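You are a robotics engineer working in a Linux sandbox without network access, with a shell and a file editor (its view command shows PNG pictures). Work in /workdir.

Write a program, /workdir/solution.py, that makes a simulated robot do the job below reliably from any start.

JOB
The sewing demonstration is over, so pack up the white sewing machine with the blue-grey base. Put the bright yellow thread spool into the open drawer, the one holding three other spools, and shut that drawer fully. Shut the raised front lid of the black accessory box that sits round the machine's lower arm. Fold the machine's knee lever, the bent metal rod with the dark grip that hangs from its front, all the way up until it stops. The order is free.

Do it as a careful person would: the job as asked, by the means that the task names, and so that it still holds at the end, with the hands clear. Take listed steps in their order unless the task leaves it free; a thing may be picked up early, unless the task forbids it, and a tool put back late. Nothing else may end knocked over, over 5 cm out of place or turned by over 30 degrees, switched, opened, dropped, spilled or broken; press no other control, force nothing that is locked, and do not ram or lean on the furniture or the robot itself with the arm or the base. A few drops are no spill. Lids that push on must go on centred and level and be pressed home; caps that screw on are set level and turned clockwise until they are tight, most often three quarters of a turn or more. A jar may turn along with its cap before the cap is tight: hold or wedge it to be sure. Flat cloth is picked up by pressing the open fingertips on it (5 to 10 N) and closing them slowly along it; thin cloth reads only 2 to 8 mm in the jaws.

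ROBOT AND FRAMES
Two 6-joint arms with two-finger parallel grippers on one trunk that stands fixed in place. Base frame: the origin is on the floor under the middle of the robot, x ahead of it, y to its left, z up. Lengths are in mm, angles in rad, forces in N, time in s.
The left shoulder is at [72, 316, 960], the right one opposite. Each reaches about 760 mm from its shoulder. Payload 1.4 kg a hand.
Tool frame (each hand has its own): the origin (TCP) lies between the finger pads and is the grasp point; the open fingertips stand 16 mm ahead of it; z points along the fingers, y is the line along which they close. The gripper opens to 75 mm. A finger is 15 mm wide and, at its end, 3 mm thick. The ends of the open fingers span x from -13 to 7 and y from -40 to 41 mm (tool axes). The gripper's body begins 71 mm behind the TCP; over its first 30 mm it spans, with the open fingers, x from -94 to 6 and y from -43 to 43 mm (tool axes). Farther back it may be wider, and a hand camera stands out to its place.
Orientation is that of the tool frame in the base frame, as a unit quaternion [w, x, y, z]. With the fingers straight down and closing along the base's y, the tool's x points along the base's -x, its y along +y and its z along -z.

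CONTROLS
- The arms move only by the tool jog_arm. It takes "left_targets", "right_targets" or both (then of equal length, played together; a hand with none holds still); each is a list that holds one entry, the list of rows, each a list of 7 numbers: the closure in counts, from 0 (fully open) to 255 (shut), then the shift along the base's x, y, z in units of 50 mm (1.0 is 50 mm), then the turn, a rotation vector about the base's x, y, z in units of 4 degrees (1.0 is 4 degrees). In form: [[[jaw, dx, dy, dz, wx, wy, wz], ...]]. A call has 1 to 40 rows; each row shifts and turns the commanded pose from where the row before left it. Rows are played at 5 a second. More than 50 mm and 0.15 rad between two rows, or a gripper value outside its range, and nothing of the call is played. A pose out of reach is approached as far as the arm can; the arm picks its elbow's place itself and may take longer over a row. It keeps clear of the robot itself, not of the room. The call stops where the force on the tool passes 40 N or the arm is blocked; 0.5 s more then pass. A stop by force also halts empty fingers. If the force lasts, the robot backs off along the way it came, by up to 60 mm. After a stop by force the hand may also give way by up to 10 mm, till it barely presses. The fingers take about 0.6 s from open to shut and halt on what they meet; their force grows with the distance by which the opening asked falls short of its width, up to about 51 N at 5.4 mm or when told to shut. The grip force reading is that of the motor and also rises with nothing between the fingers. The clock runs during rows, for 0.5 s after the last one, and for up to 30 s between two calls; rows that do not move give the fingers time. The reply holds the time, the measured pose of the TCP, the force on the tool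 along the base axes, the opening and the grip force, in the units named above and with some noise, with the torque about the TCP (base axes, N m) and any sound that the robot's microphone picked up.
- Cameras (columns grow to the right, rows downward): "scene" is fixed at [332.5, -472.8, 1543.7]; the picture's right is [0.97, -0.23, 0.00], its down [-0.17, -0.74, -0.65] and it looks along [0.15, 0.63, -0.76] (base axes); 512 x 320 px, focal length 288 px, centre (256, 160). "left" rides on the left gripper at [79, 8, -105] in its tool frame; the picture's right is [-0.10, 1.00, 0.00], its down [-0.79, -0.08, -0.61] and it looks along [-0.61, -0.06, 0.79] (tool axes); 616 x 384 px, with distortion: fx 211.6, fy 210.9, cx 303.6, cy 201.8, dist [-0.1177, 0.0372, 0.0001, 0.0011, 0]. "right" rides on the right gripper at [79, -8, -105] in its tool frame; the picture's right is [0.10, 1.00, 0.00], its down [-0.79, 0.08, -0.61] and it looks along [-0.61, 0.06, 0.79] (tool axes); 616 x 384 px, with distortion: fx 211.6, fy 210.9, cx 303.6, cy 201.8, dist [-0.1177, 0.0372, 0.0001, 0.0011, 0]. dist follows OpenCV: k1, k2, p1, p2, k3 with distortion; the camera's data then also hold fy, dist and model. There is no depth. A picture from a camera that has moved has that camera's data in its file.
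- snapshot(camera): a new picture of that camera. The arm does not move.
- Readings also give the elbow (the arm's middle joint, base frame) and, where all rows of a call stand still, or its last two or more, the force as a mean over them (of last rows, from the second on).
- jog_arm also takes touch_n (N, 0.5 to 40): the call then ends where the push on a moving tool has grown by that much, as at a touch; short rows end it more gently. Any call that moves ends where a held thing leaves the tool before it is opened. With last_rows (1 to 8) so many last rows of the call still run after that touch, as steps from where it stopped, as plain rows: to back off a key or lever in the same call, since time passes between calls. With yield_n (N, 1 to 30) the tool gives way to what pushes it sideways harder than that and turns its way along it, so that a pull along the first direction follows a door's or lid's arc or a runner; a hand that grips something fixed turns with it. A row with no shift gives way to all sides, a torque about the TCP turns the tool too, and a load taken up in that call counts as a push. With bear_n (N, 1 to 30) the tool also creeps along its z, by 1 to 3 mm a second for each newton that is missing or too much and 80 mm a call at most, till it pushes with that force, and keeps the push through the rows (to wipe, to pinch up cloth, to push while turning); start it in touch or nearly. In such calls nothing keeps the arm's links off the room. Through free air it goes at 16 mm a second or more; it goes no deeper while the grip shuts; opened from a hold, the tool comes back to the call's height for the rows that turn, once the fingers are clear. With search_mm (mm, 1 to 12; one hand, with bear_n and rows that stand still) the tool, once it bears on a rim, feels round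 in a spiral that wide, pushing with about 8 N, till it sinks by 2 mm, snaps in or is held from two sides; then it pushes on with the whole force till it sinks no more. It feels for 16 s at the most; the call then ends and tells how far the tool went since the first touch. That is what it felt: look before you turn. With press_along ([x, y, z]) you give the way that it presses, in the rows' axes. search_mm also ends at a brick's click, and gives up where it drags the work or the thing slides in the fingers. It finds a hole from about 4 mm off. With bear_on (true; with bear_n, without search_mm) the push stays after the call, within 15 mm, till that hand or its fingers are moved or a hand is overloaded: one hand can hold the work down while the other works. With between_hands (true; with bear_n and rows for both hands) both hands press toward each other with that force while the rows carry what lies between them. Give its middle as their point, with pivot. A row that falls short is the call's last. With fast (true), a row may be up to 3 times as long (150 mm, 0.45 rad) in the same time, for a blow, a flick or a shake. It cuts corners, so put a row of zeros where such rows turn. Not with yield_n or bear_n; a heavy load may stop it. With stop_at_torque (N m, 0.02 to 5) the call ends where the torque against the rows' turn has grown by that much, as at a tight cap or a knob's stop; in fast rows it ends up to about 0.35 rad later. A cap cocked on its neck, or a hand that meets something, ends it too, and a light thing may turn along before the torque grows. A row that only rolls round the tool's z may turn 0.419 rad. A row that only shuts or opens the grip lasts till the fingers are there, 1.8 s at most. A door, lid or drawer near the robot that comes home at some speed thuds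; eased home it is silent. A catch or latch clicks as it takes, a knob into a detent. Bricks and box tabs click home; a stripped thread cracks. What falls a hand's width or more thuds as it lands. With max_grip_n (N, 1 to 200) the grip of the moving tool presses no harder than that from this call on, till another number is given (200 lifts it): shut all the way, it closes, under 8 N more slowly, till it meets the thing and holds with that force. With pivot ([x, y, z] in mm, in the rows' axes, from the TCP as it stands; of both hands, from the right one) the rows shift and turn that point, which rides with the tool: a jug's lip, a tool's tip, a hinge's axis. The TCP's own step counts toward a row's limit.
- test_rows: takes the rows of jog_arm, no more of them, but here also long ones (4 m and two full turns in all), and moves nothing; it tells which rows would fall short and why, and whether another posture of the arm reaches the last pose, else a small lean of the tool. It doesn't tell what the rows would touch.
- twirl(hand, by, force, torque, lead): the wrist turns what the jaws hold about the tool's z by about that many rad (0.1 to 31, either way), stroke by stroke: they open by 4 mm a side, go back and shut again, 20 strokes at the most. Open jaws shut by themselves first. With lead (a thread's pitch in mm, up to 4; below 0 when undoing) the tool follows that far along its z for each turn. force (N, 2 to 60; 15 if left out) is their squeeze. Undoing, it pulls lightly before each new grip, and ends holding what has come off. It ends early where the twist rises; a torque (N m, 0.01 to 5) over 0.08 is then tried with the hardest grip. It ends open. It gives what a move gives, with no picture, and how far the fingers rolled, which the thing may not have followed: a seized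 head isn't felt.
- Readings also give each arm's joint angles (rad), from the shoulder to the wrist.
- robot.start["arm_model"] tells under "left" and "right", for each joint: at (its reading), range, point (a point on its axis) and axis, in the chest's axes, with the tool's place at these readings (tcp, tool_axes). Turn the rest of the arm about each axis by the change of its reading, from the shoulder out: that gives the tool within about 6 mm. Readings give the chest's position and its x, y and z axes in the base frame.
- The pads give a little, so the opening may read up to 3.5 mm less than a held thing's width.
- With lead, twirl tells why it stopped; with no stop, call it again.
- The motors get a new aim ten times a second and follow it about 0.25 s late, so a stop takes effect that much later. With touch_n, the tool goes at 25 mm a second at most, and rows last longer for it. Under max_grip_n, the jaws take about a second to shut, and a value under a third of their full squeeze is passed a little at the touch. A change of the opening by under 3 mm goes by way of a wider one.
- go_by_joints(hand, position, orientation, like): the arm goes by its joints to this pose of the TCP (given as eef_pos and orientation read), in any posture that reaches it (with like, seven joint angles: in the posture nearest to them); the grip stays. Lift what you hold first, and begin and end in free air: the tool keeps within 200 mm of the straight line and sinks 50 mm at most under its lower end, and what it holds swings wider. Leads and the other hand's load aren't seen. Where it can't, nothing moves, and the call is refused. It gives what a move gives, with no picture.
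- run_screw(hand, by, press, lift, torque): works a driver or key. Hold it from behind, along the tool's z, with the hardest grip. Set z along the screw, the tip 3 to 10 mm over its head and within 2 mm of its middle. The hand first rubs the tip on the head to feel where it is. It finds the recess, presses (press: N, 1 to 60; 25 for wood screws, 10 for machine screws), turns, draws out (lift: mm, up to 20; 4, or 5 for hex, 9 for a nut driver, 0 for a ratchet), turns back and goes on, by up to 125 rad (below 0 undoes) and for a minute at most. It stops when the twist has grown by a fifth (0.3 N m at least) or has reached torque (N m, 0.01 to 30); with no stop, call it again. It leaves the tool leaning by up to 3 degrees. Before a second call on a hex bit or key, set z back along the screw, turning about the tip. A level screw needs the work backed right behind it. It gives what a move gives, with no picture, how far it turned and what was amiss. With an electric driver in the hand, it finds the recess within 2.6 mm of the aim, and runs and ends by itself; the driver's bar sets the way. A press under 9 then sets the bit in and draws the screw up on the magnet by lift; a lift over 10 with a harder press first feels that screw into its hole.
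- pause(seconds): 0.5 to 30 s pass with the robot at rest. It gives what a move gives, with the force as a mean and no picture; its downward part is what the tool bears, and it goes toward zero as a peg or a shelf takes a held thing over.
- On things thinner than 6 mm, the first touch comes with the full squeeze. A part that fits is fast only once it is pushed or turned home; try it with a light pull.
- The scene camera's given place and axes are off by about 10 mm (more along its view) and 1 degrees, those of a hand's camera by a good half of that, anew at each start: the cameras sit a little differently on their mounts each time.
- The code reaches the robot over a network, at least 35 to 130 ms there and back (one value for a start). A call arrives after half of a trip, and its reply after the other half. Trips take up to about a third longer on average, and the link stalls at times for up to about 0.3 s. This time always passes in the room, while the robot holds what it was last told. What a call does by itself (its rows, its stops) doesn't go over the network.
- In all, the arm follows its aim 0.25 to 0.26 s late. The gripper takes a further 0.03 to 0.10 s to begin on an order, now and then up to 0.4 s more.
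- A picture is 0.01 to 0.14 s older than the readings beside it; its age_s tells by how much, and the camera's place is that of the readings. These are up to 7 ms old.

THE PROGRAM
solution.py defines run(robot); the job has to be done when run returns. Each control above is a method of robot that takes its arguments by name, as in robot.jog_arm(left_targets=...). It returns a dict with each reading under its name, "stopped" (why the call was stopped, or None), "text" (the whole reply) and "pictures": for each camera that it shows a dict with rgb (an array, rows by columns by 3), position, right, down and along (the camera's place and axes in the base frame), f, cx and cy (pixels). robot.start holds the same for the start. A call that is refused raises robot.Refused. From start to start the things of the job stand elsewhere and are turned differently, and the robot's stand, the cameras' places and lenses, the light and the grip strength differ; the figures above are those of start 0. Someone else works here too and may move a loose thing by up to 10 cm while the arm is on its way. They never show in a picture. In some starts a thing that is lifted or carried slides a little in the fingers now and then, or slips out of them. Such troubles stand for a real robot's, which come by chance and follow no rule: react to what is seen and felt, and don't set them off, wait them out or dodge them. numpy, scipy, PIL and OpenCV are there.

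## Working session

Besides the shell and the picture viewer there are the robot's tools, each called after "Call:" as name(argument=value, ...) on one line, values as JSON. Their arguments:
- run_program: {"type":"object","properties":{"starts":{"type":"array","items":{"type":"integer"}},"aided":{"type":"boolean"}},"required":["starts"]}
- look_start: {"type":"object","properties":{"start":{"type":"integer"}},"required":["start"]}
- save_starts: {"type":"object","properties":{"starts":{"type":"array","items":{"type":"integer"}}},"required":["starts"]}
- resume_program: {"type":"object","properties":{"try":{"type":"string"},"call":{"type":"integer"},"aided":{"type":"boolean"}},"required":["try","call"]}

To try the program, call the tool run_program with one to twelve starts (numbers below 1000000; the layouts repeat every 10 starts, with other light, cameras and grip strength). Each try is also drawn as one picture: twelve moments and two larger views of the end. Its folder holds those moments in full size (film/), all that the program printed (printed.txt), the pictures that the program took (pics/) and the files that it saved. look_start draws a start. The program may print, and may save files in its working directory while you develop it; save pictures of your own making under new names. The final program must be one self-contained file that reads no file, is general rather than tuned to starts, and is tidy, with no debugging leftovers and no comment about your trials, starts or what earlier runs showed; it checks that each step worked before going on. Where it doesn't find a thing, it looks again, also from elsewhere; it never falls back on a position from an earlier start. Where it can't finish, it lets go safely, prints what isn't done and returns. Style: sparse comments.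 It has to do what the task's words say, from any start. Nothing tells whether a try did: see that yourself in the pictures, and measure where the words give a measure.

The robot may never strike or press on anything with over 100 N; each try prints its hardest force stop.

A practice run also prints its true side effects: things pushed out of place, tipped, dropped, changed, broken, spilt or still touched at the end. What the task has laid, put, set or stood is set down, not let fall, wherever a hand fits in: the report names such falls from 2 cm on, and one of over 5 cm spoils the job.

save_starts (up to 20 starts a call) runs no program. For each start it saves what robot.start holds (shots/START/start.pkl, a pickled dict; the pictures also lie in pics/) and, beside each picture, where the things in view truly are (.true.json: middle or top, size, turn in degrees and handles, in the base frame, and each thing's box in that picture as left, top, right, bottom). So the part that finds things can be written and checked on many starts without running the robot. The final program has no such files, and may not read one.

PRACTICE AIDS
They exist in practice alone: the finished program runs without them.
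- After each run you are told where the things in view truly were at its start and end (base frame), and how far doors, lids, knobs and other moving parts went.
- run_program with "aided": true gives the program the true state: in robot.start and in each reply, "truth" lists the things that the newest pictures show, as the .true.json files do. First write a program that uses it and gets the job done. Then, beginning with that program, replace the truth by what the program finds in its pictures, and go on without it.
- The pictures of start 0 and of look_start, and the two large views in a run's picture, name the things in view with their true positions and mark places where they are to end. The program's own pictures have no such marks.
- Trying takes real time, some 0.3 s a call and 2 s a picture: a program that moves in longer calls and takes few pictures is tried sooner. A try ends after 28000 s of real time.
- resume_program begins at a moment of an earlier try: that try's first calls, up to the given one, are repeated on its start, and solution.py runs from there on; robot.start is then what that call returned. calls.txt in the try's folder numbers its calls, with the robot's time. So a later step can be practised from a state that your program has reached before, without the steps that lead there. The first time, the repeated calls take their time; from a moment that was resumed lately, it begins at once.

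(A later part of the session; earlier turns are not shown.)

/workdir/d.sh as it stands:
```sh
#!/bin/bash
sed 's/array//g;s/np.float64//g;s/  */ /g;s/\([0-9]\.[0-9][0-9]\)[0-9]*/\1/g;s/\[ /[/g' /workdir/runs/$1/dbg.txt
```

```bash
cd /workdir; cat src/a_geom.py
```

```text
"""Pack up the sewing machine: stow the spool, shut drawer and lid, fold the knee lever.

Planning is done in the bench frame (x into the bench, y to its left, z up, origin under
the middle of the open drawer). Edges of the bench and of the fingers in the pictures give
that frame, the arms' joint errors and the cameras' mounts.
"""
from contextlib import suppress
from functools import partial
from itertools import combinations, product

import cv2
import numpy as np
from scipy.optimize import least_squares
from scipy.spatial.transform import Rotation

X, Y, Z = np.eye(3)
HANDS = ("left", "right")
POSE_WEIGHTS = np.array([100, 100, 100, 1, 1, 1])     # turn and shift, both as mm


class Failed(Exception):
    """A step did not work."""


# ---------------------------------------------------------------- poses (4 x 4 matrices)

def turn(vector):
    vector = np.asarray(vector, float)
    matrices = Rotation.from_rotvec(vector.reshape(-1, 3)).as_matrix()
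    return matrices.reshape(vector.shape + (3,))


def about(axis, angle):
    return turn(np.asarray(angle, float)[..., None] * axis)


def pose(rotation=np.eye(3), place=np.zeros(3)):
    place = np.asarray(place, float)
    out = np.zeros(np.broadcast_shapes(rotation.shape[:-2], place.shape[:-1]) + (4, 4))
    out[..., :3, :3], out[..., :3, 3], out[..., 3, 3] = rotation, place, 1
    return out


def carry(frame, points):
    return points @ np.swapaxes(frame[..., :3, :3], -1, -2) + frame[..., None, :3, 3]


def nudge(frame, step):
    return frame @ pose(turn(step[..., :3]), step[..., 3:])


def between(first, second):
    change = np.linalg.inv(first) @ second
    return np.r_[Rotation.from_matrix(change[:3, :3]).as_rotvec(), change[:3, 3]]


def attitude(heading, lean, roll=0):
    """Tool axes from degrees: fingers lean from straight down toward the heading."""
    return (about(Z, np.radians(heading)) @ about(Y, np.radians(180 - np.asarray(lean)))
            @ about(Z, np.radians(roll)))


def backed(tools, distances):
    """Tool poses drawn back along their fingers by each of the distances."""
    return tools[..., None, :, :] @ pose(place=-np.outer(distances, Z))


def moved(frame, way, distances):
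    return pose(place=np.multiply.outer(distances, way)) @ frame


def unit(vectors):
    return vectors / np.maximum(np.linalg.norm(vectors, axis=-1, keepdims=True), 1e-9)


def grid(*axes):
    return np.array(list(product(*axes)), float).T


def along(corners, spacing):
    """Points on a polyline."""
    corners = np.asarray(corners, float)
    parts = [np.linspace(a, b, int(np.linalg.norm(b - a) / spacing) + 1, endpoint=False)
             for a, b in zip(corners, corners[1:])]
    return np.vstack(parts + [corners[-1:]])


def slopes(function, steps):
    """Jacobian at zero by forward differences."""
    base = function(np.zeros(len(steps)))
    return np.stack([(function(row) - base) / row.sum() for row in np.diag(steps)], -1)


def search(score, low, high, rng, count=300, rounds=6):
    """Evolutionary search for the parameters with the best score."""
    low, high = np.asarray(low, float), np.asarray(high, float)
    crowd = rng.uniform(low, high, (3 * count, len(low)))
    values = score(crowd)
    for _ in range(rounds):
        order = np.argsort(-values)[:max(count // 10, 8)]
        crowd, values = crowd[order], values[order]
        a, b, c = (rng.choice(crowd, count) for _ in range(3))
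        fresh = a + rng.uniform(0, 0.8, (count, 1)) * (b - c)
        fresh += rng.normal(size=fresh.shape) * (high - low) * rng.uniform(0, 0.3, (count, 1)) ** 2
        fresh = np.clip(fresh, low, high)
        crowd, values = np.vstack([crowd, fresh]), np.r_[values, score(fresh)]
    return crowd[values.argmax()], values.max()


# ---------------------------------------------------------------- the bench

TABLE_TOP, MAT_TOP, DRAWER_FLOOR = 800, 808, 634
DRAWER_FACE, DRAWER_RIM = -146, 752
DRAWER_OUT, DRAWER_ROOMY, DRAWER_SHUT = -120, -105, 150     # from where it is found
LID_HINGE, LID_SPAN, LID_RAISED, LID_TOP = np.array([65, 0, 858]), (-60, 100), 100, 865
LEVER_PIVOT, LEVER_FOLDED, ROD_RADIUS, GRIP_RADIUS = np.array([73, -203, 851]), 80, 4.5, 11
LEVER_BENDS = np.array([(0, 0, 0), (-110, 0, 0), (-145, 0, -5), (-179, 0, -29),
                        (-192, 0, -89), (-192, 0, -212), (-192, 0, -294)])     # the last stretch is the grip
SPOOL_PROFILE = [(17.5, -25), (14.9, 25)]
SPOOL = np.array([(r * np.cos(a), r * np.sin(a), z) for r, z in SPOOL_PROFILE
                  for a in np.linspace(0, 2 * np.pi, 20, endpoint=False)])
THREAD = np.vstack([SPOOL[:20] + share * (SPOOL[20:] - SPOOL[:20]) for share in np.linspace(0.05, 0.95, 9)])

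# Boxes: x from, x to, y from, y to, z from, z to.
MAT = (1, 289, -348, 252, TABLE_TOP, MAT_TOP)
MAT_FRINGE = (-2, 8, -348, 252, TABLE_TOP, 817)
MACHINE_BASE = (63, 230, -255, 97, MAT_TOP, 828)
TABLE = (-19, 600, -1500, 318, 775, TABLE_TOP)
FURNITURE = [
    MAT,
    TABLE,
    (-560, -19, -1500, -305, 776, TABLE_TOP),   # side table
    (-520, -19, -1500, -335, 0, 776),
    (4, 600, -1500, 271, 752, 775),             # apron
    (4, 600, 172, 271, 0, 752),
    (4, 600, -1500, -172, 600, 752),
    (35, 600, 318, 385, 770, 798),              # ledge
    (-47, 600, 410, 2000, 795, 830),            # left table
    (-15, 600, 440, 2000, 0, 795),
]
MACHINE = [
    MACHINE_BASE,
    (105, 185, -125, 95, 828, 889),             # lower arm
    (85, 205, -237, -125, 828, 890),            # pillar
    (92, 200, -232, -125, 890, 1010),
    (92, 200, -262, 85, 1010, 1095),            # upper arm
    (100, 190, 0, 85, 970, 1010),               # head
    (125, 165, 40, 75, 889, 970),               # needle
    (76, 100, -172, -78, 1015, 1110),           # stitch controls
]
SPOOL_ZONE = (-5, 63, -348, 252, MAT_TOP, 860)
ACCESSORY_BOX = (66, 215, -62, 104, 828, 860)
CLUTTER = [
    (85, 360, 300, 415, 798, 842),              # glasses, sockets
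    (-6, 134, 478, 1000, 830, 940),             # cartons
    (140, 600, 430, 2000, 830, 880),
    (215, 600, 480, 2000, 830, 1120),           # old machines
    (40, 400, 170, 355, 1140, 1500),            # lamps
    (190, 400, -160, 30, 1150, 1500),
    (180, 400, -560, -370, TABLE_TOP, 1500),
    (400, 600, -1500, 2000, TABLE_TOP, 2000),   # shelves
]
DRAWER_FRONT = [(DRAWER_FACE, -128, -169, 169, 622, DRAWER_RIM), (-168, -146, -42, 42, 708, 742)]
DRAWER_TRAY = [(-128, 220, 147, 158, 622, 721), (-128, 220, -158, -147, 622, 721),
               (-128, -117, -147, 147, 622, 721), (-128, 220, -147, 147, 622, DRAWER_FLOOR)]
DRAWER_CONTENTS = [(-72, -28, 50, 128, 634, 701), (-108, -95, -93, 75, 634, 641),
                   (-37, -3, -8, 26, 634, 678), (-26, 6, -59, -27, 634, 678),
                   (-16, 16, -111, -79, 634, 678)]

# Edges: from, to, way to the brighter side, side that they are seen from.
FIXED_EDGES = [
    ((1, -340, 800.4), (1, 245, 800.4), -X, Z),
    ((8, 252, 800), (282, 252, 800), Y, Y), ((8, 253, 807), (282, 253, 807), Y, -Y),
    ((8, -348, 800), (282, -348, 800), -Y, -Y), ((8, -348, 806), (282, -348, 806), -Y, Y),
    ((289, -340, 807), (289, 245, 807), X, Z),
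    ((-19, -295, 775), (-19, 310, 775), Z, -X),
    ((-15, 318, 800), (30, 318, 800), -Y, Z),
    ((-19, 318, 778), (-19, 318, 798), -Y, -Y),
    ((-400, -306, 798), (-30, -306, 798), -Y, Z),
    ((3, 271, 450), (3, 271, 760), -Y, -Y),
    ((67, -55, 827.5), (67, 75, 827.5), -Z, -X),
    ((67, -59, 832), (67, -59, 854), -Y, Y),
]
DRAWER_EDGES = [
    ((-128.5, -162, 752), (-128.5, 162, 752), -X, Z),
    ((-146, -162, 628), (-146, 162, 628), Z, -X),
    ((-146, 168, 632), (-146, 168, 745), -Y, -Y), ((-146, -167, 632), (-146, -167, 745), Y, Y),
    ((-120, 157, 721), (-10, 157, 721), -Y, -Y), ((-120, -157, 721), (-10, -157, 721), Y, Y),
]


def slid(boxes, shift):
    return [(b[0] + shift, b[1] + shift, *b[2:]) for b in boxes]


def lever_points(angle, points=LEVER_BENDS):
    return LEVER_PIVOT + np.asarray(points) @ about(Y, np.radians(angle)).T


def lid_points(angles, radii, lifts):
    """Points at a radius from the lid's hinge, lifted off its plane."""
    local = np.stack(np.broadcast_arrays(radii, 0, lifts), -1)
    return LID_HINGE + (about(Y, -np.radians(angles)) @ local[..., None])[..., 0]


def box_distance(points, boxes):
    """Signed distance from each point to the nearest box."""
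    x, y, z = np.moveaxis(points, -1, 0).astype(np.float32, order="C")
    nearest = np.full(x.shape, np.inf, np.float32)
    for x0, x1, y0, y1, z0, z1 in np.float32(boxes):
        a, b, c = np.maximum(x0 - x, x - x1), np.maximum(y0 - y, y - y1), np.maximum(z0 - z, z - z1)
        outside = np.sqrt(np.maximum(a, 0) ** 2 + np.maximum(b, 0) ** 2 + np.maximum(c, 0) ** 2)
        nearest = np.minimum(nearest, outside + np.minimum(np.maximum(np.maximum(a, b), c), 0))
    return nearest


def hidden(points, eye, boxes):
    boxes = np.asarray(boxes, float)
    ray = (eye - points + 1e-6)[:, None]
    low = (boxes[:, 0::2] + 2.5 - points[:, None]) / ray
    high = (boxes[:, 1::2] - 2.5 - points[:, None]) / ray
    enter, leave = np.minimum(low, high).max(-1), np.maximum(low, high).min(-1)
    return ((enter < leave) & (leave > 0) & (enter < 1)).any(1)


def edge_marks(edges, eye, shift=0):
    """Rows of a point on an edge, one beside it on the edge and one on the bright side."""
    marks = []
    for start, end, bright, facing in edges:
        points = along([start, end], 9) + shift * X
        points = points[unit(eye - points) @ facing > 0.05]
        marks.append(np.stack([points, points + unit(np.subtract(end, start)), points + bright], 1))
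    return np.vstack(marks)


# ---------------------------------------------------------------- the arms' build

FULL_OPENING, FINGERTIP = 75, 16
SHOULDER, UPPER_ARM, FOREARM = np.array([20, 0, 41]), 264 * Z, np.array([245, 0, 60])
WRIST, WRIST_TO_TCP = -74 * Z, np.array([44, 0, 166.3])
SAG = np.radians([0, 0.05, 0.07, 0.3, 0, 0])    # per N m
TRUNK = [(-200, 135, -420, 420, 820, 925), (-200, 168, -420, 420, 780, 855),
         (-200, 110, -110, 110, 0, 820), (-200, 40, -60, 60, 925, 2000)]
PALM, PALM_RADII = np.array([(-40, 0, -65), (-5, 0, -15)]), np.array([80, 50])

# Hull of one shut finger, and the outline of the open right hand that its camera sees.
FINGER = np.vstack([
    along([(7, 24, -70), (7, 23, -51), (7, 7, -12), (7, 2, 16), (-7, 2, 16), (-46, 9, -31),
           (-64, 20, -50), (-94, 24, -55), (-94, 24, -70), (7, 24, -70)], 9),
    along([(7, 23, -51), (-94, 24, -55), (-94, 0, -55)], 14)])
FINGER_OUTLINE = [
    [(-47.6, -39.9, -26.7), (-7.4, -37.1, 13.2), (6.6, -37.4, 15.6)],
    [(6.6, -39.6, 15.6), (6.6, -44.5, -12.2), (6.5, -60.1, -49.6), (4.2, -62, -68.9),
     (-25.2, -62.5, -68.5)],
    [(7.3, -24.8, -64), (7, -2.3, -63.9), (6.3, -2.6, -72.1)],
    [(-25.1, 61.1, -62.4), (8, 60.9, -62.6), (8, 60.6, -54.4), (7.3, 44, -12.3), (7.5, 39, 15.6)],
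    [(7.4, 37.4, 15.6), (-6, 37.1, 14.1), (-43.1, 36.7, -41.2)],
]


def finger_points(opening):
    one = FINGER + opening / 2 * Y
    return [one, one * [1, -1, 1]]


def body_points():
    ring = np.array([(6, 43, 0), (-94, 43, 0), (-94, -43, 0), (6, -43, 0), (6, 43, 0)])
    palm = along([(6, 0, -64), (-94, 0, -64)], 14)
    return np.vstack([palm] + [along(ring + z * Z, 22)[1:] for z in (-71, -86, -101)])


def forward(q):
    """Tool pose and the places of shoulder, elbow and both wrist joints, from the arm's foot."""
    a, b, c, d, e, f = np.moveaxis(q, -1, 0)
    swing = about(Z, a)
    hand = swing @ about(Y, b + c + d - np.pi)
    links = [swing @ SHOULDER, swing @ about(Y, b) @ UPPER_ARM,
             swing @ about(Y, b + c - np.pi / 2) @ FOREARM, hand @ WRIST]
    joints = np.cumsum(np.stack(links, -2), -2)
    axes = hand @ about(X, np.pi / 2 - e) @ about(Z, -f) * [-1, 1, -1]
    return pose(axes, joints[..., 3, :] + axes @ WRIST_TO_TCP), joints


def inverse(tool):
    """Joint angles for tool poses, and the reach that is left over (below 0: too far)."""
    wrist = tool[..., :3, 3] - tool[..., :3, :3] @ WRIST_TO_TCP
    a = np.arctan2(wrist[..., 1], wrist[..., 0])
    m = about(Z, -a) @ tool[..., :3, :3] * [-1, 1, -1]
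    pitch = np.arctan2(m[..., 0, 2], m[..., 2, 2])
    out = np.hypot(wrist[..., 0], wrist[..., 1]) - SHOULDER[0] - WRIST[2] * np.sin(pitch)
    up = wrist[..., 2] - SHOULDER[2] - WRIST[2] * np.cos(pitch)
    upper, fore = UPPER_ARM[2], np.linalg.norm(FOREARM)
    cosine = (out ** 2 + up ** 2 - upper ** 2 - fore ** 2) / (2 * upper * fore)
    bend = np.arccos(np.clip(cosine, -1, 0.992))
    b = np.arctan2(out, up) - np.arctan2(fore * np.sin(bend), upper + fore * np.cos(bend))
    c = bend + np.arctan2(FOREARM[2], FOREARM[0])
    e = np.pi / 2 + np.arcsin(np.clip(m[..., 1, 2], -1, 1))
    f = -np.arctan2(m[..., 1, 0], m[..., 1, 1])
    return np.stack([a, b, c, pitch + np.pi - b - c, e, f], -1), upper + fore - np.hypot(out, up)


def sag(q):
    tool, joints = forward(q)
    out = np.vstack([joints[:3], tool[:3, 3]]) @ about(Z, q[0])[:, 0]
    weights = np.array([0, 12, 14, 5])
    return SAG * np.r_[0, [weights[i:] @ (out[i:] - out[i]) / 1000 for i in range(3)], 0, 0]
```

```bash
cd /workdir; cat src/b_vision.py
```

```text
# ---------------------------------------------------------------- pictures

GOOD_SHARE = 0.5


class Picture:
    def __init__(self, name, data, joints=None, opening=FULL_OPENING):
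        self.name, self.joints, self.opening = name, joints, opening
        self.rgb = np.asarray(data["rgb"], np.float32)
        self.focal = np.array([data["f"], data.get("fy", data["f"])])
        self.centre = np.array([data["cx"], data["cy"]])
        self.lens = np.asarray(data.get("dist", np.zeros(5)), float)
        self.open = np.ones(self.rgb.shape[:2], np.float32)
        self.pose, self.share = np.eye(4), 0
        self.tone = np.sqrt(self.rgb[..., 0] + 20)
        self.gradients = {}

    def project(self, points, camera=None):
        camera = self.pose if camera is None else camera
        local = (points - camera[:3, 3]) @ camera[:3, :3]
        flat = np.clip(local[..., :2] / np.maximum(local[..., 2:], 1e-3), -5, 5)
        square = (flat ** 2).sum(-1, keepdims=True)
        k1, k2, p1, p2, k3 = self.lens
        gain = 1 + square * (k1 + square * (k2 + square * k3)) + 2 * (flat @ [p2, p1])[..., None]
        return (flat * gain + square * [p2, p1]) * self.focal + self.centre

    @staticmethod
    def read(image, pixels):
        pixels = np.clip(pixels, -9, 9999).astype(np.float32)
        values = cv2.remap(image, pixels.reshape(-1, pixels.shape[-2], 2), None, cv2.INTER_LINEAR)
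        return values.reshape(pixels.shape[:-1] + image.shape[2:])

    def shows(self, points, boxes):
        return ((self.read(self.open, self.project(points)) > 0.99)
                & ~hidden(points, self.pose[:3, 3], boxes))

    def normals(self, marks, camera=None):
        at, beside, bright = np.moveaxis(self.project(marks, camera), -2, 0)
        normals = unit((beside - at)[..., ::-1] * [1, -1])
        return normals * np.sign((normals * (bright - at)).sum(-1, keepdims=True))

    def contrast(self, pixels, normals, blur=0.8):
        """How clearly the picture brightens along the normals, from -1 to 1."""
        if blur not in self.gradients:
            down, right = np.gradient(cv2.GaussianBlur(self.tone, (0, 0), blur))
            self.gradients[blur] = np.dstack([right, down]) * np.float32(blur + 0.7)
        gradient = self.read(self.gradients[blur], pixels)
        size = np.linalg.norm(gradient, axis=-1) + 1e-6
        return ((gradient * normals).sum(-1) / size) ** 3 * size / (size + 0.8)

    def cover(self, points, camera):
        outline = cv2.convexHull(np.int32(np.clip(self.project(points, camera), -2000, 2000)))
        cv2.fillConvexPoly(self.open, outline, 0)
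        cv2.polylines(self.open, [outline], True, 0, 5)

    def colours(self, blur):
        return np.moveaxis(cv2.GaussianBlur(self.rgb, (0, 0), blur) + 3, -1, 0)

    def materials(self):
        red, green, blue = self.colours(1.2)
        return {"mat": (green > 1.2 * red) & (green > 1.1 * blue) & (green < 150),
                "wood": (red > 1.25 * blue) & (green > 0.7 * red) & (red > 0.95 * green) & (red > 70),
                "white": (red < 1.2 * blue) & (blue < 1.25 * red) & (green > 115),
                "black": (red < 45) & (green < 45) & (green < 1.2 * red)}


def fit_edges(pixels_of, normals, contrast, rng):
    """Six camera parameters (unit prior) that lay model edges on the picture's edges.

    Returns them with their covariance and the share of the edge points found.
    """
    base, motion = pixels_of(np.zeros(6)), slopes(pixels_of, [0.05] * 6)
    across = np.einsum("na,nak->nk", normals, motion)
    stiffness = across.T @ across / len(across)
    crowd = np.zeros((1, 6))
    for spread, blur in ((60, 5.0), (5, 3.0), (3, 2.0), (1.5, 1.2)):
        shape = np.linalg.cholesky(np.linalg.inv(0.7 * np.eye(6) + stiffness / spread ** 2))
        crowd = np.vstack([crowd, rng.choice(crowd, 2500) + rng.normal(size=(2500, 6)) @ shape.T])
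        pixels = base + np.einsum("nak,hk->hna", motion, crowd, optimize=True)
        score = contrast(pixels, normals, blur).mean(1) - 0.003 * (crowd ** 2).sum(1)
        crowd = crowd[np.argsort(-score)[:40]]
    best = crowd[0]
    for reach in (5, 4, 3, 2, 2, 2):
        steps = np.linspace(-reach, reach, 41)
        profile = contrast(pixels_of(best)[:, None] + steps[:, None] * normals[:, None],
                           normals[:, None], 0.8)
        peak = (profile * np.exp(-0.5 * (steps / reach) ** 2)).argmax(1)
        strength = profile[np.arange(len(peak)), peak]
        crest = np.maximum(profile - 0.7 * strength[:, None], 1e-9)
        crest *= abs(steps - steps[peak, None]) < 2
        offset = crest @ steps / crest.sum(1)
        weight = np.clip(strength - 0.2, 0, 1) / (1 + (offset / (0.35 * reach)) ** 2) ** 2
        information = (across.T * weight) @ across + np.eye(6)
        best = best + np.linalg.solve(information, across.T @ (weight * offset) - best)
    return best, np.linalg.inv(information), np.mean((strength > 0.25) & (abs(offset) < 1))


def colour_model():
    """Points of the bench with the material that shows there, and their weight."""
    def fill(box, spacing):
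        return grid(*[np.linspace(low, high, int((high - low) / spacing) + 3)[1:-1]
                      for low, high in zip(box[0::2], box[1::2])]).T

    mat = np.vstack([along([(200, -335, 806), (12, -335, 806), (12, 240, 806), (45, 240, 806),
                            (45, -290, 806), (120, -290, 806)], 25),
                     fill((200, 289, 110, 252, 800, 808), 45)])
    wood = np.vstack([along([(180, -362, 800), (-12, -362, 800), (-12, 270, 800), (280, 270, 800)], 30),
                      along([(-20, 154, 715), (-137, 154, 735), (-137, -154, 735), (-20, -154, 715)], 25),
                      along([(-40, -320, 800), (-300, -320, 800)], 50)])
    white = np.vstack([fill(box, 70) for box in MACHINE[1:6]])
    return {"mat": (mat, 0.45), "wood": (wood, 0.3), "white": (white, 0.2),
            "black": (fill((62, 80, -62, 104, 835, 865), 20), 0.05)}


def bench_guesses(picture, camera, rng):
    """The likeliest bench frames, by where its colours lie in the picture."""
    model, materials = colour_model(), picture.materials()

    def frames(guesses):
        return pose(about(Z, guesses[:, 2]), guesses * [1, 1, 0])

    def agreement(guesses, blur):
        total = 0
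        for name, (points, weight) in model.items():
            image = cv2.GaussianBlur(materials[name] * picture.open, (0, 0), blur)
            pixels = picture.project(carry(frames(guesses), points), camera)
            total = total + weight * picture.read(image, pixels).mean(1)
        return total

    found = []
    for yaw in np.radians(np.arange(-90, 91, 10)):
        crowd = grid(np.arange(250, 1000, 30), np.arange(-660, 661, 30), [yaw]).T
        for blur in (6, 3, 1.5):
            score = agreement(crowd, blur)
            best = crowd[np.argsort(-score)[:8]]
            crowd = rng.choice(best, 300) + rng.normal(size=(300, 3)) * [2.5, 2.5, 0.009] * blur
        found.append((score.max(), *best[0]))
    return frames(np.array(sorted(found, reverse=True))[:3, 1:])


class Calibration:
    """Kalman filter over the bench's place and the errors of joints and camera mounts."""

    SPREADS = {"bench": [1e-4, 1e-4, 0.05, 25, 25, 2], "scene": [0.012] * 3 + [7, 7, 15],
               "joints": np.radians([0.9, 0.7, 0.7, 2.4, 2.4, 1.8]),
               "foot": [0.002] * 3 + [1.2] * 3, "mount": [0.007] * 3 + [3.5, 3.5, 8]}
    BLOCKS = ["bench", "scene"] + [f"{hand} {part}" for hand in HANDS
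                                   for part in ("joints", "foot", "mount")]
    PLAY, WANDER = np.radians(0.1), 0.006   # change of a joint's error: per look, per rad moved

    def __init__(self, bench, feet, mounts):
        self.guess, self.feet, self.mounts = bench, feet, mounts
        self.state, self.postures = np.zeros(6 * len(self.BLOCKS)), {}
        self.cov = np.diag(np.concatenate([self.SPREADS[b.split()[-1]] for b in self.BLOCKS]) ** 2)

    def span(self, block):
        return 6 * self.BLOCKS.index(block) + np.arange(6)

    def part(self, block, change=0):
        return (self.state + change)[self.span(block)]

    def base(self, change=0):
        """The robot's base frame in the bench frame."""
        return np.linalg.inv(nudge(self.guess, self.part("bench", change)))

    def foot(self, hand, change=0):
        return self.base(change) @ nudge(self.feet[hand], self.part(hand + " foot", change))

    def mount(self, hand, change=0):
        return nudge(self.mounts[hand], self.part(hand + " mount", change))

    def true_joints(self, hand, read, change=0):
        return read + sag(read) + self.part(hand + " joints", change)

    def camera(self, picture, change=0):
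        name = picture.name
        if name == "scene":
            return self.base(change) @ nudge(self.mounts[name], self.part(name, change))
        tool = forward(self.true_joints(name, picture.joints, change))[0]
        return self.foot(name, change) @ tool @ self.mount(name, change)

    def absorb(self, camera_of, picture, marks, contrast, rng):
        """Fit the marks' edges and take the result in if they match; returns the share found."""
        before = camera_of(0)
        jacobian = slopes(lambda change: between(before, camera_of(change)), [1e-4] * len(self.state))
        prior = jacobian @ self.cov @ jacobian.T
        root = np.linalg.cholesky(prior)
        best, left_over, share = fit_edges(
            lambda z: picture.project(marks[:, 0], nudge(before, root @ z)),
            picture.normals(marks, before), contrast, rng)
        if share >= GOOD_SHARE:
            gain = self.cov @ jacobian.T @ np.linalg.inv(prior)
            for _ in range(3):
                self.state = self.state + gain @ between(camera_of(0), nudge(before, root @ best))
            self.cov = self.cov - gain @ (prior - root @ left_over @ root.T) @ gain.T
        return share

    def fit_fingers(self, pictures, rng):
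        hand = pictures[0].name
        marks = []
        for corners in FINGER_OUTLINE:
            points = along(corners, 3) * [1, 1 if hand == "right" else -1, 1]
            middle = (points[1:] + points[:-1]) / 2
            marks.append(np.stack([middle, points[1:], middle + [0.3, 0.5, 0.7]], 1))
        return self.absorb(lambda change: self.mount(hand, change), pictures[0], np.vstack(marks),
                           lambda *a: np.mean([abs(p.contrast(*a)) for p in pictures], 0), rng)

    def fit_bench(self, picture, room, rng):
        """Sets the picture's pose; returns the share of the bench's edges that it shows."""
        name = picture.name
        loose = self.span(name + " joints" if name in HANDS else name)
        if name in HANDS:
            travel = picture.joints - self.postures.get(name, picture.joints)
            self.cov[loose, loose] += self.PLAY ** 2 + (self.WANDER * travel) ** 2
            self.postures[name] = picture.joints
            for part in finger_points(picture.opening) + [body_points()]:
                picture.cover(part, self.mount(name))
        picture.pose = self.camera(picture)
        marks = room.marks(picture.pose[:3, 3])
        marks = marks[picture.shows(marks[:, 0], room.opaque())]
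        if len(marks) < 40:
            return 0
        fit = partial(self.absorb, partial(self.camera, picture), picture, marks, picture.contrast, rng)
        share = fit()
        if share < GOOD_SHARE and name in HANDS:
            known = self.state, self.cov.copy()
            self.cov[loose, loose] += (self.SPREADS["joints"] / 2) ** 2
            wider = fit()
            if wider > GOOD_SHARE + 0.15:
                share = wider
            else:
                self.state, self.cov = known
        picture.pose = self.camera(picture)
        return share


def yellow_patches(picture):
    """Outlines of the bright yellow patches, and of pairs that a highlight may have split."""
    red, green, blue = picture.colours(0.7)
    purity = cv2.resize(np.where((red > 0.95 * green) & (red < 1.5 * green) & (green > 35),
                                 blue / green, 0.6), None, fx=3, fy=3)
    outlines, _ = cv2.findContours(np.uint8(purity < 0.3), cv2.RETR_EXTERNAL, cv2.CHAIN_APPROX_NONE)
    patches = []
    for outline in sorted(outlines, key=cv2.contourArea, reverse=True)[:12]:
        inside = cv2.drawContours(np.zeros(purity.shape, np.uint8), [outline], 0, 1, -1) > 0
        if inside.sum() > 200 and np.percentile(purity[inside], 30) < 0.19:
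            patches.append((outline[:, 0] - 1) / 3)
    return patches + [np.vstack([a, b]) for a, b in combinations(patches, 2)
                      if np.linalg.norm(a[::5, None] - b[::5], axis=2).min() < 0.3 * np.ptp(a, axis=0).max()]


def spool_marks(eye):
    """Marks on the spool's visible edges, with the eye and the marks in the spool's frame."""
    ways = about(Z, np.radians(np.arange(0, 360, 12)))[:, :, 0]
    marks = []
    for radius, height in SPOOL_PROFILE:
        rim = radius * ways + height * Z
        seen = (((eye - rim) * ways).sum(1) > 0) | (eye[2] / height > 1)
        marks.append(np.stack([rim, rim + np.cross(Z, ways), 1.1 * rim], 1)[seen])
    for side, (height, radius) in product((-1, 1), np.linspace((-20, 16.8), (20, 14.6), 14)):
        way = about(Z, side * np.arccos(min(radius / np.hypot(*eye[:2]), 1))) @ unit(eye * [1, 1, 0])
        marks.append(radius * way + height * Z + np.array([[0 * Z, Z, way]]))
    return np.vstack(marks)


class SpoolFit:
    """Fits the spool to a yellow patch; pose_of maps four parameters (unit prior) to its pose."""

    WAYS = about(Z, np.radians(np.arange(0, 360, 15)))[:, :2, 0].T

    def __init__(self, picture, patch, pose_of, boxes, doubt=0):
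        self.picture, self.patch, self.pose_of, self.boxes = picture, patch, pose_of, boxes + [MAT_FRINGE]
        self.size = np.ptp(patch @ self.WAYS, axis=0).mean()
        self.rough, self.cost = np.zeros(4), np.inf
        for _ in range(2):
            points = carry(pose_of(self.rough), THREAD)
            lit = picture.read(picture.rgb, picture.project(points))[:, 1] > 45
            self.thread = THREAD[picture.shows(points, self.boxes) & lit]
            if len(self.thread) < len(THREAD) / 5:
                self.cost = np.inf
                break
            best = least_squares(lambda z: np.r_[self.misfit(z), z], self.rough, max_nfev=15)
            self.rough, self.cost = best.x, best.cost + doubt

    def misfit(self, z):
        """By how much the patch falls short of the visible thread or goes beyond the whole spool."""
        spools, picture = self.pose_of(z), self.picture
        extent, centres = (self.patch @ self.WAYS).max(0) + 0.7, spools[..., None, :3, 3]
        points, sides = carry(spools, self.thread), carry(spools, self.thread * [1, 1, 0]) - centres
        facing = (unit(sides) * unit(picture.pose[:3, 3] - points)).sum(-1, keepdims=True) > 0.1
        whole = (picture.project(carry(spools, SPOOL)) @ self.WAYS).max(-2)
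        thread = np.where(facing, points, points.mean(-2, keepdims=True))
        thread = (picture.project(thread) @ self.WAYS).max(-2)
        miss = np.clip(extent, thread, whole) - extent + 0.15 * np.clip((whole + thread) / 2 - extent, -4, 4)
        miss /= 0.6 + 0.01 * self.size
        return np.where(miss > 0, np.arcsinh(miss), miss)

    def sharpened(self, rng):
        """The spool's pose, refined on its edges."""
        picture, pose_of, rough = self.picture, self.pose_of, self.rough
        marks = spool_marks(np.linalg.solve(pose_of(rough), picture.pose[:, 3])[:3])
        shown = picture.shows(carry(pose_of(rough), marks[:, 0]), self.boxes)
        normals = picture.normals(carry(pose_of(rough), marks))
        gradients = np.gradient(cv2.GaussianBlur(picture.rgb / 20, (0, 0), 0.7), axis=(1, 0))
        motion = slopes(lambda z: picture.project(carry(pose_of(rough + z), SPOOL)).ravel(), [0.01] * 4)
        stiffness = motion.T @ motion / len(motion) / (0.5 + 0.04 * self.size) ** 2
        shape = np.linalg.cholesky(np.linalg.inv(np.eye(4) / 4 + stiffness))

        def score(steps):
            z = rough + steps @ shape.T
            pixels = picture.project(carry(pose_of(z), marks[:, 0]))
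            across = sum(picture.read(gradients[k], pixels) * normals[:, k, None] for k in range(2))
            strength = np.log(np.linalg.norm(across, axis=-1) + 0.3) @ shown
            return strength - 0.5 * (z ** 2).sum(1) - 0.1 * (self.misfit(z) ** 2).sum(1)

        return pose_of(rough + shape @ search(score, [-1] * 4, [1] * 4, rng, 120)[0])


def resting_spool(picture, room, rng):
    """The pose of the spool, standing or lying on something, if the picture shows it."""
    def near(spool, spreads):
        return lambda z: pose(about(Z, z[..., 3]) @ spool[:3, :3], spool[:3, 3] + z[..., :3] * spreads)

    postures = [(np.eye(3), 0), (about(X, np.pi), 15)]
    postures += [(attitude(yaw, 86.5), 15) for yaw in range(0, 360, 60)]
    solid, patches, fits = room.opaque(), yellow_patches(picture), []
    height = 1.3 if picture.share >= GOOD_SHARE else 2.5
    if room.spool is not None:
        fits = [SpoolFit(picture, patch, near(room.spool, [3, 3, height]), solid, -5) for patch in patches]
    for patch, (x0, x1, y0, y1, _, top) in product(patches, room.surfaces()):
        places = grid(np.arange(x0, x1, 8), np.arange(y0, y1, 8), [top + 21]).T
        size = np.ptp(patch, axis=0).mean()
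        expected = 45 * picture.focal[0] / np.linalg.norm(places - picture.pose[:3, 3], axis=1)
        mismatch = np.linalg.norm(picture.project(places) - patch.mean(0), axis=1) / size
        mismatch += 0.5 * abs(np.log(size / expected))
        for axes, doubt in postures if mismatch.min() < 0.6 else []:
            guess = pose(axes, [*places[mismatch.argmin(), :2], top - (SPOOL @ axes[2]).min()])
            fit = SpoolFit(picture, patch, near(guess, [60, 60, height]), solid, doubt)
            foot = np.array([*fit.pose_of(fit.rough)[:2, 3], top + 2])
            if box_distance(foot, [(x0, x1, y0, y1, 0, top)]) < 5 and box_distance(foot, solid) > -2:
                fits.append(fit)
    best = min(fits, key=lambda fit: fit.cost, default=None)
    picture.misfit = best and best.cost  #DEV
    return best.sharpened(rng) if best and best.cost < 40 else None


def held_spool(picture, room, tool, load, rng):
    """The spool's pose in the tool frame, if the picture shows it clearly between the fingers."""
    def pose_of(z):
        return tool @ pose(about(Y, 0.12 * z[..., 3]), z[..., :3] * [4, 1, 4]) @ load

    fits = [SpoolFit(picture, patch, pose_of, room.opaque()) for patch in yellow_patches(picture)]
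    best = min(fits, key=lambda fit: fit.cost, default=None)
    picture.misfit = best and best.cost  #DEV
    return np.linalg.solve(tool, best.sharpened(rng)) if best and best.cost < 25 else None


def drawer_shift(picture):
    """The shift at which the drawer's edges show best, or None where they hardly show."""
    shifts, scores = np.arange(DRAWER_OUT - 5.0, DRAWER_SHUT + 6), []
    for shift in shifts:
        marks = edge_marks(DRAWER_EDGES[:4], picture.pose[:3, 3], shift)
        shown = picture.shows(marks[:, 0], FURNITURE)
        contrast = picture.contrast(picture.project(marks[:, 0]), picture.normals(marks))
        scores.append(contrast @ shown / (shown.sum() + 20))
    dbg("drawer shift", shifts[np.argmax(scores)], max(scores), np.max(np.array(scores)[abs(shifts - shifts[np.argmax(scores)]) > 12]))  #DEV
    return shifts[np.argmax(scores)] if max(scores) > 0.2 else None


def lid_looks_raised(picture):
    """Whether the black lid hides the white arm behind it; None where that place isn't in view."""
    points = grid([MACHINE[1][0]], np.arange(-45, 60, 5), [879, 882, 885]).T
    points = points[picture.shows(points, FURNITURE + [ACCESSORY_BOX])]
    if len(points) < 10:
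        return None
    dbg("lid tones", len(points), np.percentile(picture.read(picture.rgb, picture.project(points)).max(-1), [10, 50, 90]))  #DEV
    return bool(np.median(picture.read(picture.rgb, picture.project(points)).max(-1)) < 60)


def lever_angle(picture, room):
    """The angle at which both edges of the rod show best, or None where none stands out."""
    angles, rod, scores = np.arange(-4, LEVER_FOLDED + 4, 0.25), along(LEVER_BENDS, 5)[12:], []
    radii = np.where(rod[:, 2:] < LEVER_BENDS[-2, 2], GRIP_RADIUS, ROD_RADIUS)
    for angle in angles:
        points = lever_points(angle, rod)
        ahead = np.gradient(points, axis=0)
        across = radii * unit(np.cross(ahead, picture.pose[:3, 3] - points))
        normals = picture.normals(np.stack([points, points + ahead, points + across], 1))
        edges = [abs(picture.contrast(picture.project(points + side * across), normals)) for side in (-1, 1)]
        scores.append(np.mean(np.sqrt(edges[0] * edges[1]) * picture.shows(points, room.opaque())))
    best, scores = angles[np.argmax(scores)], np.array(scores)
    dbg("lever angle", best, scores.max(), scores[abs(angles - best) > 6].max())  #DEV
    clear = scores.max() > 1.5 * scores[abs(angles - best) > 6].max()
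    return best if clear or abs(best - room.lever) < 2 else None
```

```bash
cd /workdir; cat dev/show.py; sed -n 80,105p runs/016_start302/calls.txt | cut -c1-220; cat runs/016_start302/printed.txt | tail -5
```

```text
exec(open('/workdir/dev/lib.py').read())
ims=[]
for a in sys.argv[2:]:
    if not a.lstrip('-').isdigit(): P=logpics('/workdir/runs/'+a); continue
    p=P[int(a)]; print(a,p.name,p.pose[:3,3],round(p.share,2))
    pts=[along(lever_points(p.d['room']['lever']),15)]
    if p.d['room']['spool'] is not None: pts.append(carry(p.d['room']['spool'],SPOOL))
    im=full(p,np.vstack(pts),float(sys.argv[1]))[::-1,::-1].copy() if p.name!='scene' else full(p,np.vstack(pts),float(sys.argv[1]))
    cv2.putText(im,a,(5,20),0,.7,(0,0,255),2); ims.append(im)
sheet(ims,min(len(ims),int(1700/616/float(sys.argv[1]))))
80 168.0 s jog_arm
81 169.2 s pause
82 169.3 s snapshot
83 172.1 s jog_arm
84 173.2 s pause
85 173.3 s snapshot
86 175.9 s jog_arm
87 177.1 s pause
88 177.2 s snapshot
89 181.0 s jog_arm
90 182.2 s pause
91 182.3 s snapshot
92 189.0 s jog_arm
93 190.2 s pause
94 190.3 s snapshot
95 195.4 s jog_arm
96 195.4 s snapshot
97 197.9 s jog_arm
98 200.1 s jog_arm
99 201.8 s jog_arm
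100 203.7 s jog_arm
101 211.9 s jog_arm
102 213.1 s pause
103 213.1 s snapshot
104 215.4 s jog_arm
105 216.5 s pause
Not done: putting the spool into the drawer (the yellow spool is nowhere to be seen).
```

View /workdir/runs/016_start302/film.png

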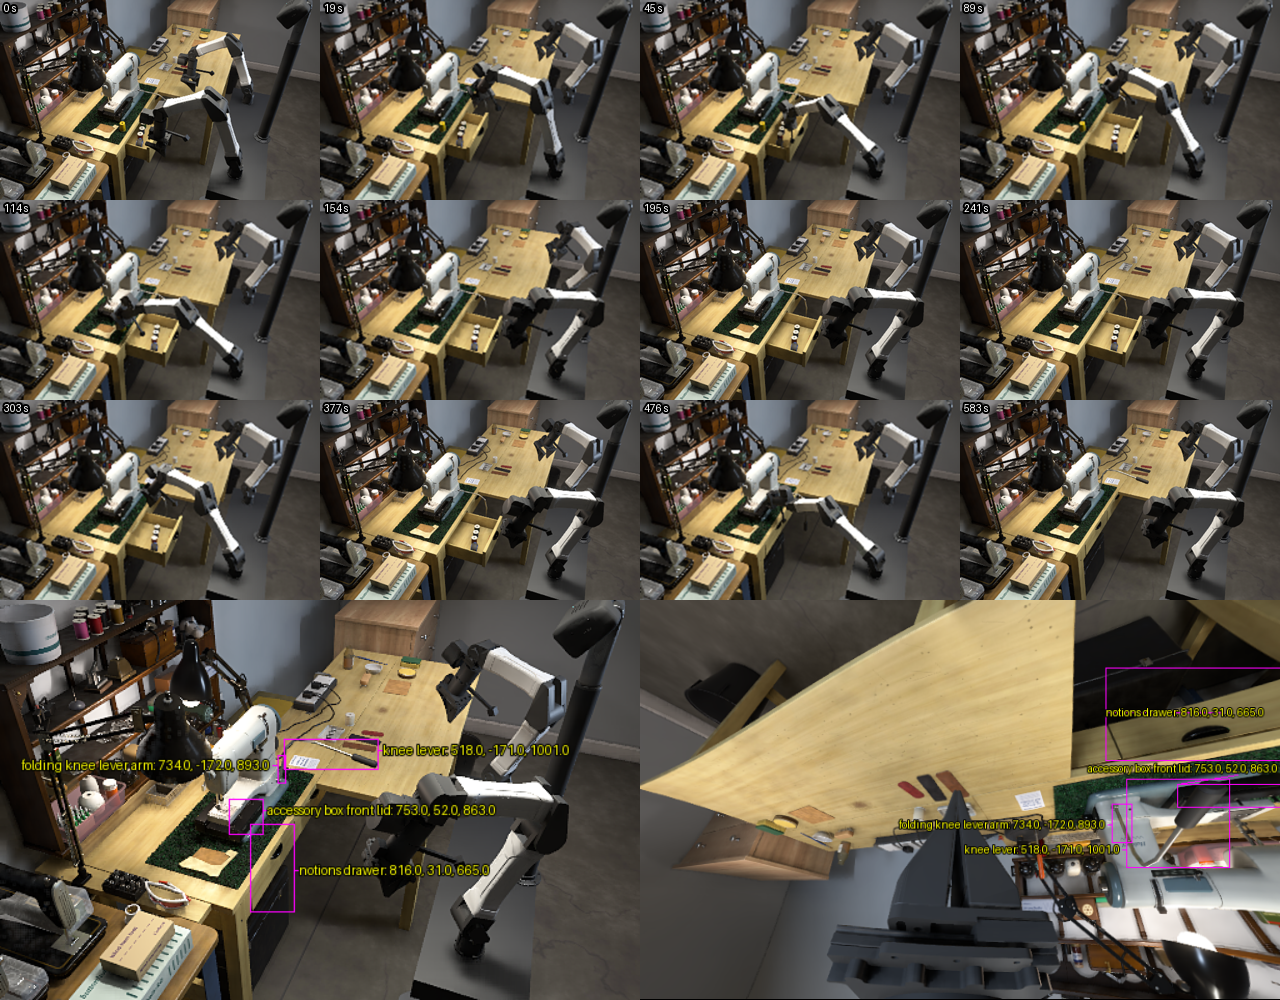

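```bash
cd /workdir; python3 -c "
import cv2,numpy as np,glob
rows=[]
for r,ns in (('016_start302',['083','091']),):
    rows.append(np.hstack([cv2.imread(f'runs/{r}/pics/{n}_left.png')[::-1,::-1] for n in ns]))
cv2.imwrite('v/a.png',np.vstack(rows))"; for s in 300 304 307; do echo == $s; ./d.sh 016_start$s | sed -n '/INJECT drop/,/STEP setting/p' | grep -v ' look ' | cut -c1-130; done
```

```text
== 300
61 INJECT drop
61 setting left [-83.9 74.1 -94.2 34.2 0. -0.1] 13.99 tilt 0.00
64 FAILED the spool is not in the fingers
68 setting left [-52.8 -51.2 0.5 50. -0. -0. ] 13.99 tilt 0.03
68 setting right [-71.4 18.8 27.5 50. 0. -0. ] 13.99 tilt 0.03
71 found [39.4 170.1 832.9] [0. 0. 1.] 1.23
71 grasp left [-36. 35. 0.] 11.99
71 grasp right [1.7 83. 5.7] -18.74
71 grasp left [-36.2 35. 0. ] 11.99
74 sight [39. 169.2 833.9] [0. 0. 1.] -3.27
77 sight [39.1 168.5 833.9] [0. 0. 1.] -4.19
80 sight [38.8 168.7 834. ] [0. 0. 1.] -4.76
85 hold [-0.1 0.8 -0.7] 30.8 3.48 0.89 
85 setting left [-86.5 73.2 -95.3 35. 0.2 -0.3] 13.99 tilt 0.00
88 hold [-7.5 2.7 -4.4] 30.8 0.91 3.01 
89 lower [-143.8 73.7 867.1] [0.2 -0.8 -0.2] [-3.1 2.4 -0.6] 30.8
92 lower [-134.3 73.7 834.6] [-0.6 -0.3 -0.5] [0.8 -0.9 0.7] 30.8
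94 lower [-124.7 73.7 802.1] [0.1 -1.1 -0.7] [-2.6 1.1 1.2] 30.8
98 lower [-115.2 73.7 769.6] [-0.8 0.2 -0.8] [-1.1 0.6 1.8] 30.8
100 lower [-105.6 73.7 737.1] [1.1 -0.3 -0.6] [-2.1 -1. 1.5] 30.9
102 lower [-96. 73.7 704.6] [0.3 -0.3 -0.2] [-0.9 0.6 1.6] 30.9
103 lower [-86.5 73.7 684.1] [0.9 0. 0.8] [-1.3 -1. 2.5] 30.9
104 lower [-86.5 73.7 671.1] [0.6 0.2 1. ] [-2.3 -0.2 1.9] 30.9
108 left at [-85.8 73.4 659. ]
111 sight [-88.5 74.2 658.2] [0. 0. 1.] -2.82
111 STEP setting the spool down
== 304
77 INJECT drop
77 setting left [-78.9 79.3 -91.8 34.9 0.9 -0.2] 13.99 tilt 0.00
80 FAILED the spool is not in the fingers
84 setting left [-84.9 71.3 -99.6 42.7 0.6 -0.1] 12.90 tilt 7.26
84 setting right [-50.8 -22. 0.8 50.9 -0.4 -0. ] 13.85 tilt 0.94
90 found [36.9 74.4 836.4] [0. 0. 1.] 27.48
90 grasp left [-15.6 39.5 4.9] 5.07
90 grasp right [48. 73.7 5.1] -16.44
90 grasp left [-14.5 51.8 6. ] 4.92
93 sight [35.8 73. 834.4] [0. 0. 1.] -1.10
96 sight [36. 73.6 834.6] [0. 0. 1.] -0.11
102 sight [37.4 72.8 833.4] [0. 0. 1.] -4.62
112 hold [-0.3 -0.6 -0.5] 30.8 0.85 1.41 
112 setting left [-47.5 -16.3 -10.2 53. -5.5 -0.1] 13.30 tilt 4.60
115 hold [-1.3 -0.6 -0.4] 30.8 0.60 1.66 
116 lower [-63.2 -14.5 871.1] [-0.4 0.6 0.1] [-8.6 9.2 -0.5] 30.8
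122 lower [-61.4 -14.5 838.6] [-0.2 -0.8 1.6] [4.3 -4.8 -1.2] 30.8
125 lower [-59.6 -14.5 806.1] [0.1 -0.9 -1. ] [0.3 -2.1 -0.2] 30.8
126 lower [-57.8 -14.5 773.6] [-0.6 0.5 -0.3] [-1.3 0.6 1.5] 30.8
130 lower [-56. -14.5 741.1] [0.5 1.1 0. ] [0.5 -0.4 -0.3] 30.8
136 lower [-54.2 -14.5 708.6] [0.1 -0.3 -1.2] [1.5 -3.6 -2. ] 30.8
137 lower [-52.4 -14.5 688.1] [0.1 0.1 0.1] [-6.5 4.7 2.9] 30.8
140 lower [-52.4 -14.5 675.1] [0. -0.3 -0.2] [0.4 -1.2 1.2] 30.8
144 left at [-47.5 -16.6 659.1]
147 sight [-46.9 -14. 658.5] [0. 0. 1.] -3.55
147 STEP setting the spool down
== 307
70 INJECT drop
70 setting right [-65.8 29.7 40.9 55.4 -1.8 -0. ] 8.47 tilt 15.45
73 FAILED the spool is not in the fingers
77 setting left [-71.9 110. -54.2 69.7 5.9 -0.1] -9.43 tilt 20.32
77 setting right [-69.1 36.7 48.3 48.8 -10. -0.1] 11.80 tilt 7.66
80 found [38. 166.4 833. ] [0. 0. 1.] 0.83
80 grasp left [-28.8 88.4 6. ] -23.92
80 grasp right [19.2 69. 0. ] 9.13
80 grasp right [21.6 69. 0.5] 8.87
83 sight [35.2 164.7 832.9] [0. 0. 1.] -3.89
90 sight [36. 163.6 833. ] [0. 0. 1.] -4.24
98 sight [34.3 163. 831.7] [0. 0. 1.] 2.22
108 hold [-0.5 -0.8 0.8] 31.1 0.28 0.57 
108 setting right [-53.6 26.5 34.4 57.6 -10.7 -0.2] 9.20 tilt 14.53
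111 hold [-1.4 -1.2 0.6] 31.1 0.49 1.21 
114 lower [-85.6 29.1 869.3] [0.7 -0.2 0.4] [1.9 0.3 -1.6] 31.1
118 lower [-80.3 29.1 836.8] [1. 0.5 0.3] [3.9 1.4 -0.8] 31.1
119 lower [-74.9 29.1 804.3] [-1.1 -0.4 -0.9] [-4.2 0. 1.5] 31.1
121 lower [-69.5 29.1 771.8] [-0.8 0.8 -0.8] [-5.3 -0.6 2.7] 31.1
123 lower [-64.2 29.1 739.3] [0.6 -0.6 -0.8] [-5.3 -0.7 2.3] 30.9
125 lower [-58.8 29.1 706.8] [0.7 -0.1 0.3] [-0.6 0.4 -0.1] 30.9
126 lower [-53.4 29.1 686.3] [-0.6 0.3 -0.4] [-5. -0.4 2.8] 30.9
127 lower [-53.4 29.1 673.3] [0.1 0.4 0.9] [-4.9 0.3 4. ] 30.9
131 left at [-53.5 27. 662.5]
134 sight [-60.8 25.1 661.5] [0. 0. 1.] -1.13
134 STEP setting the spool down
```

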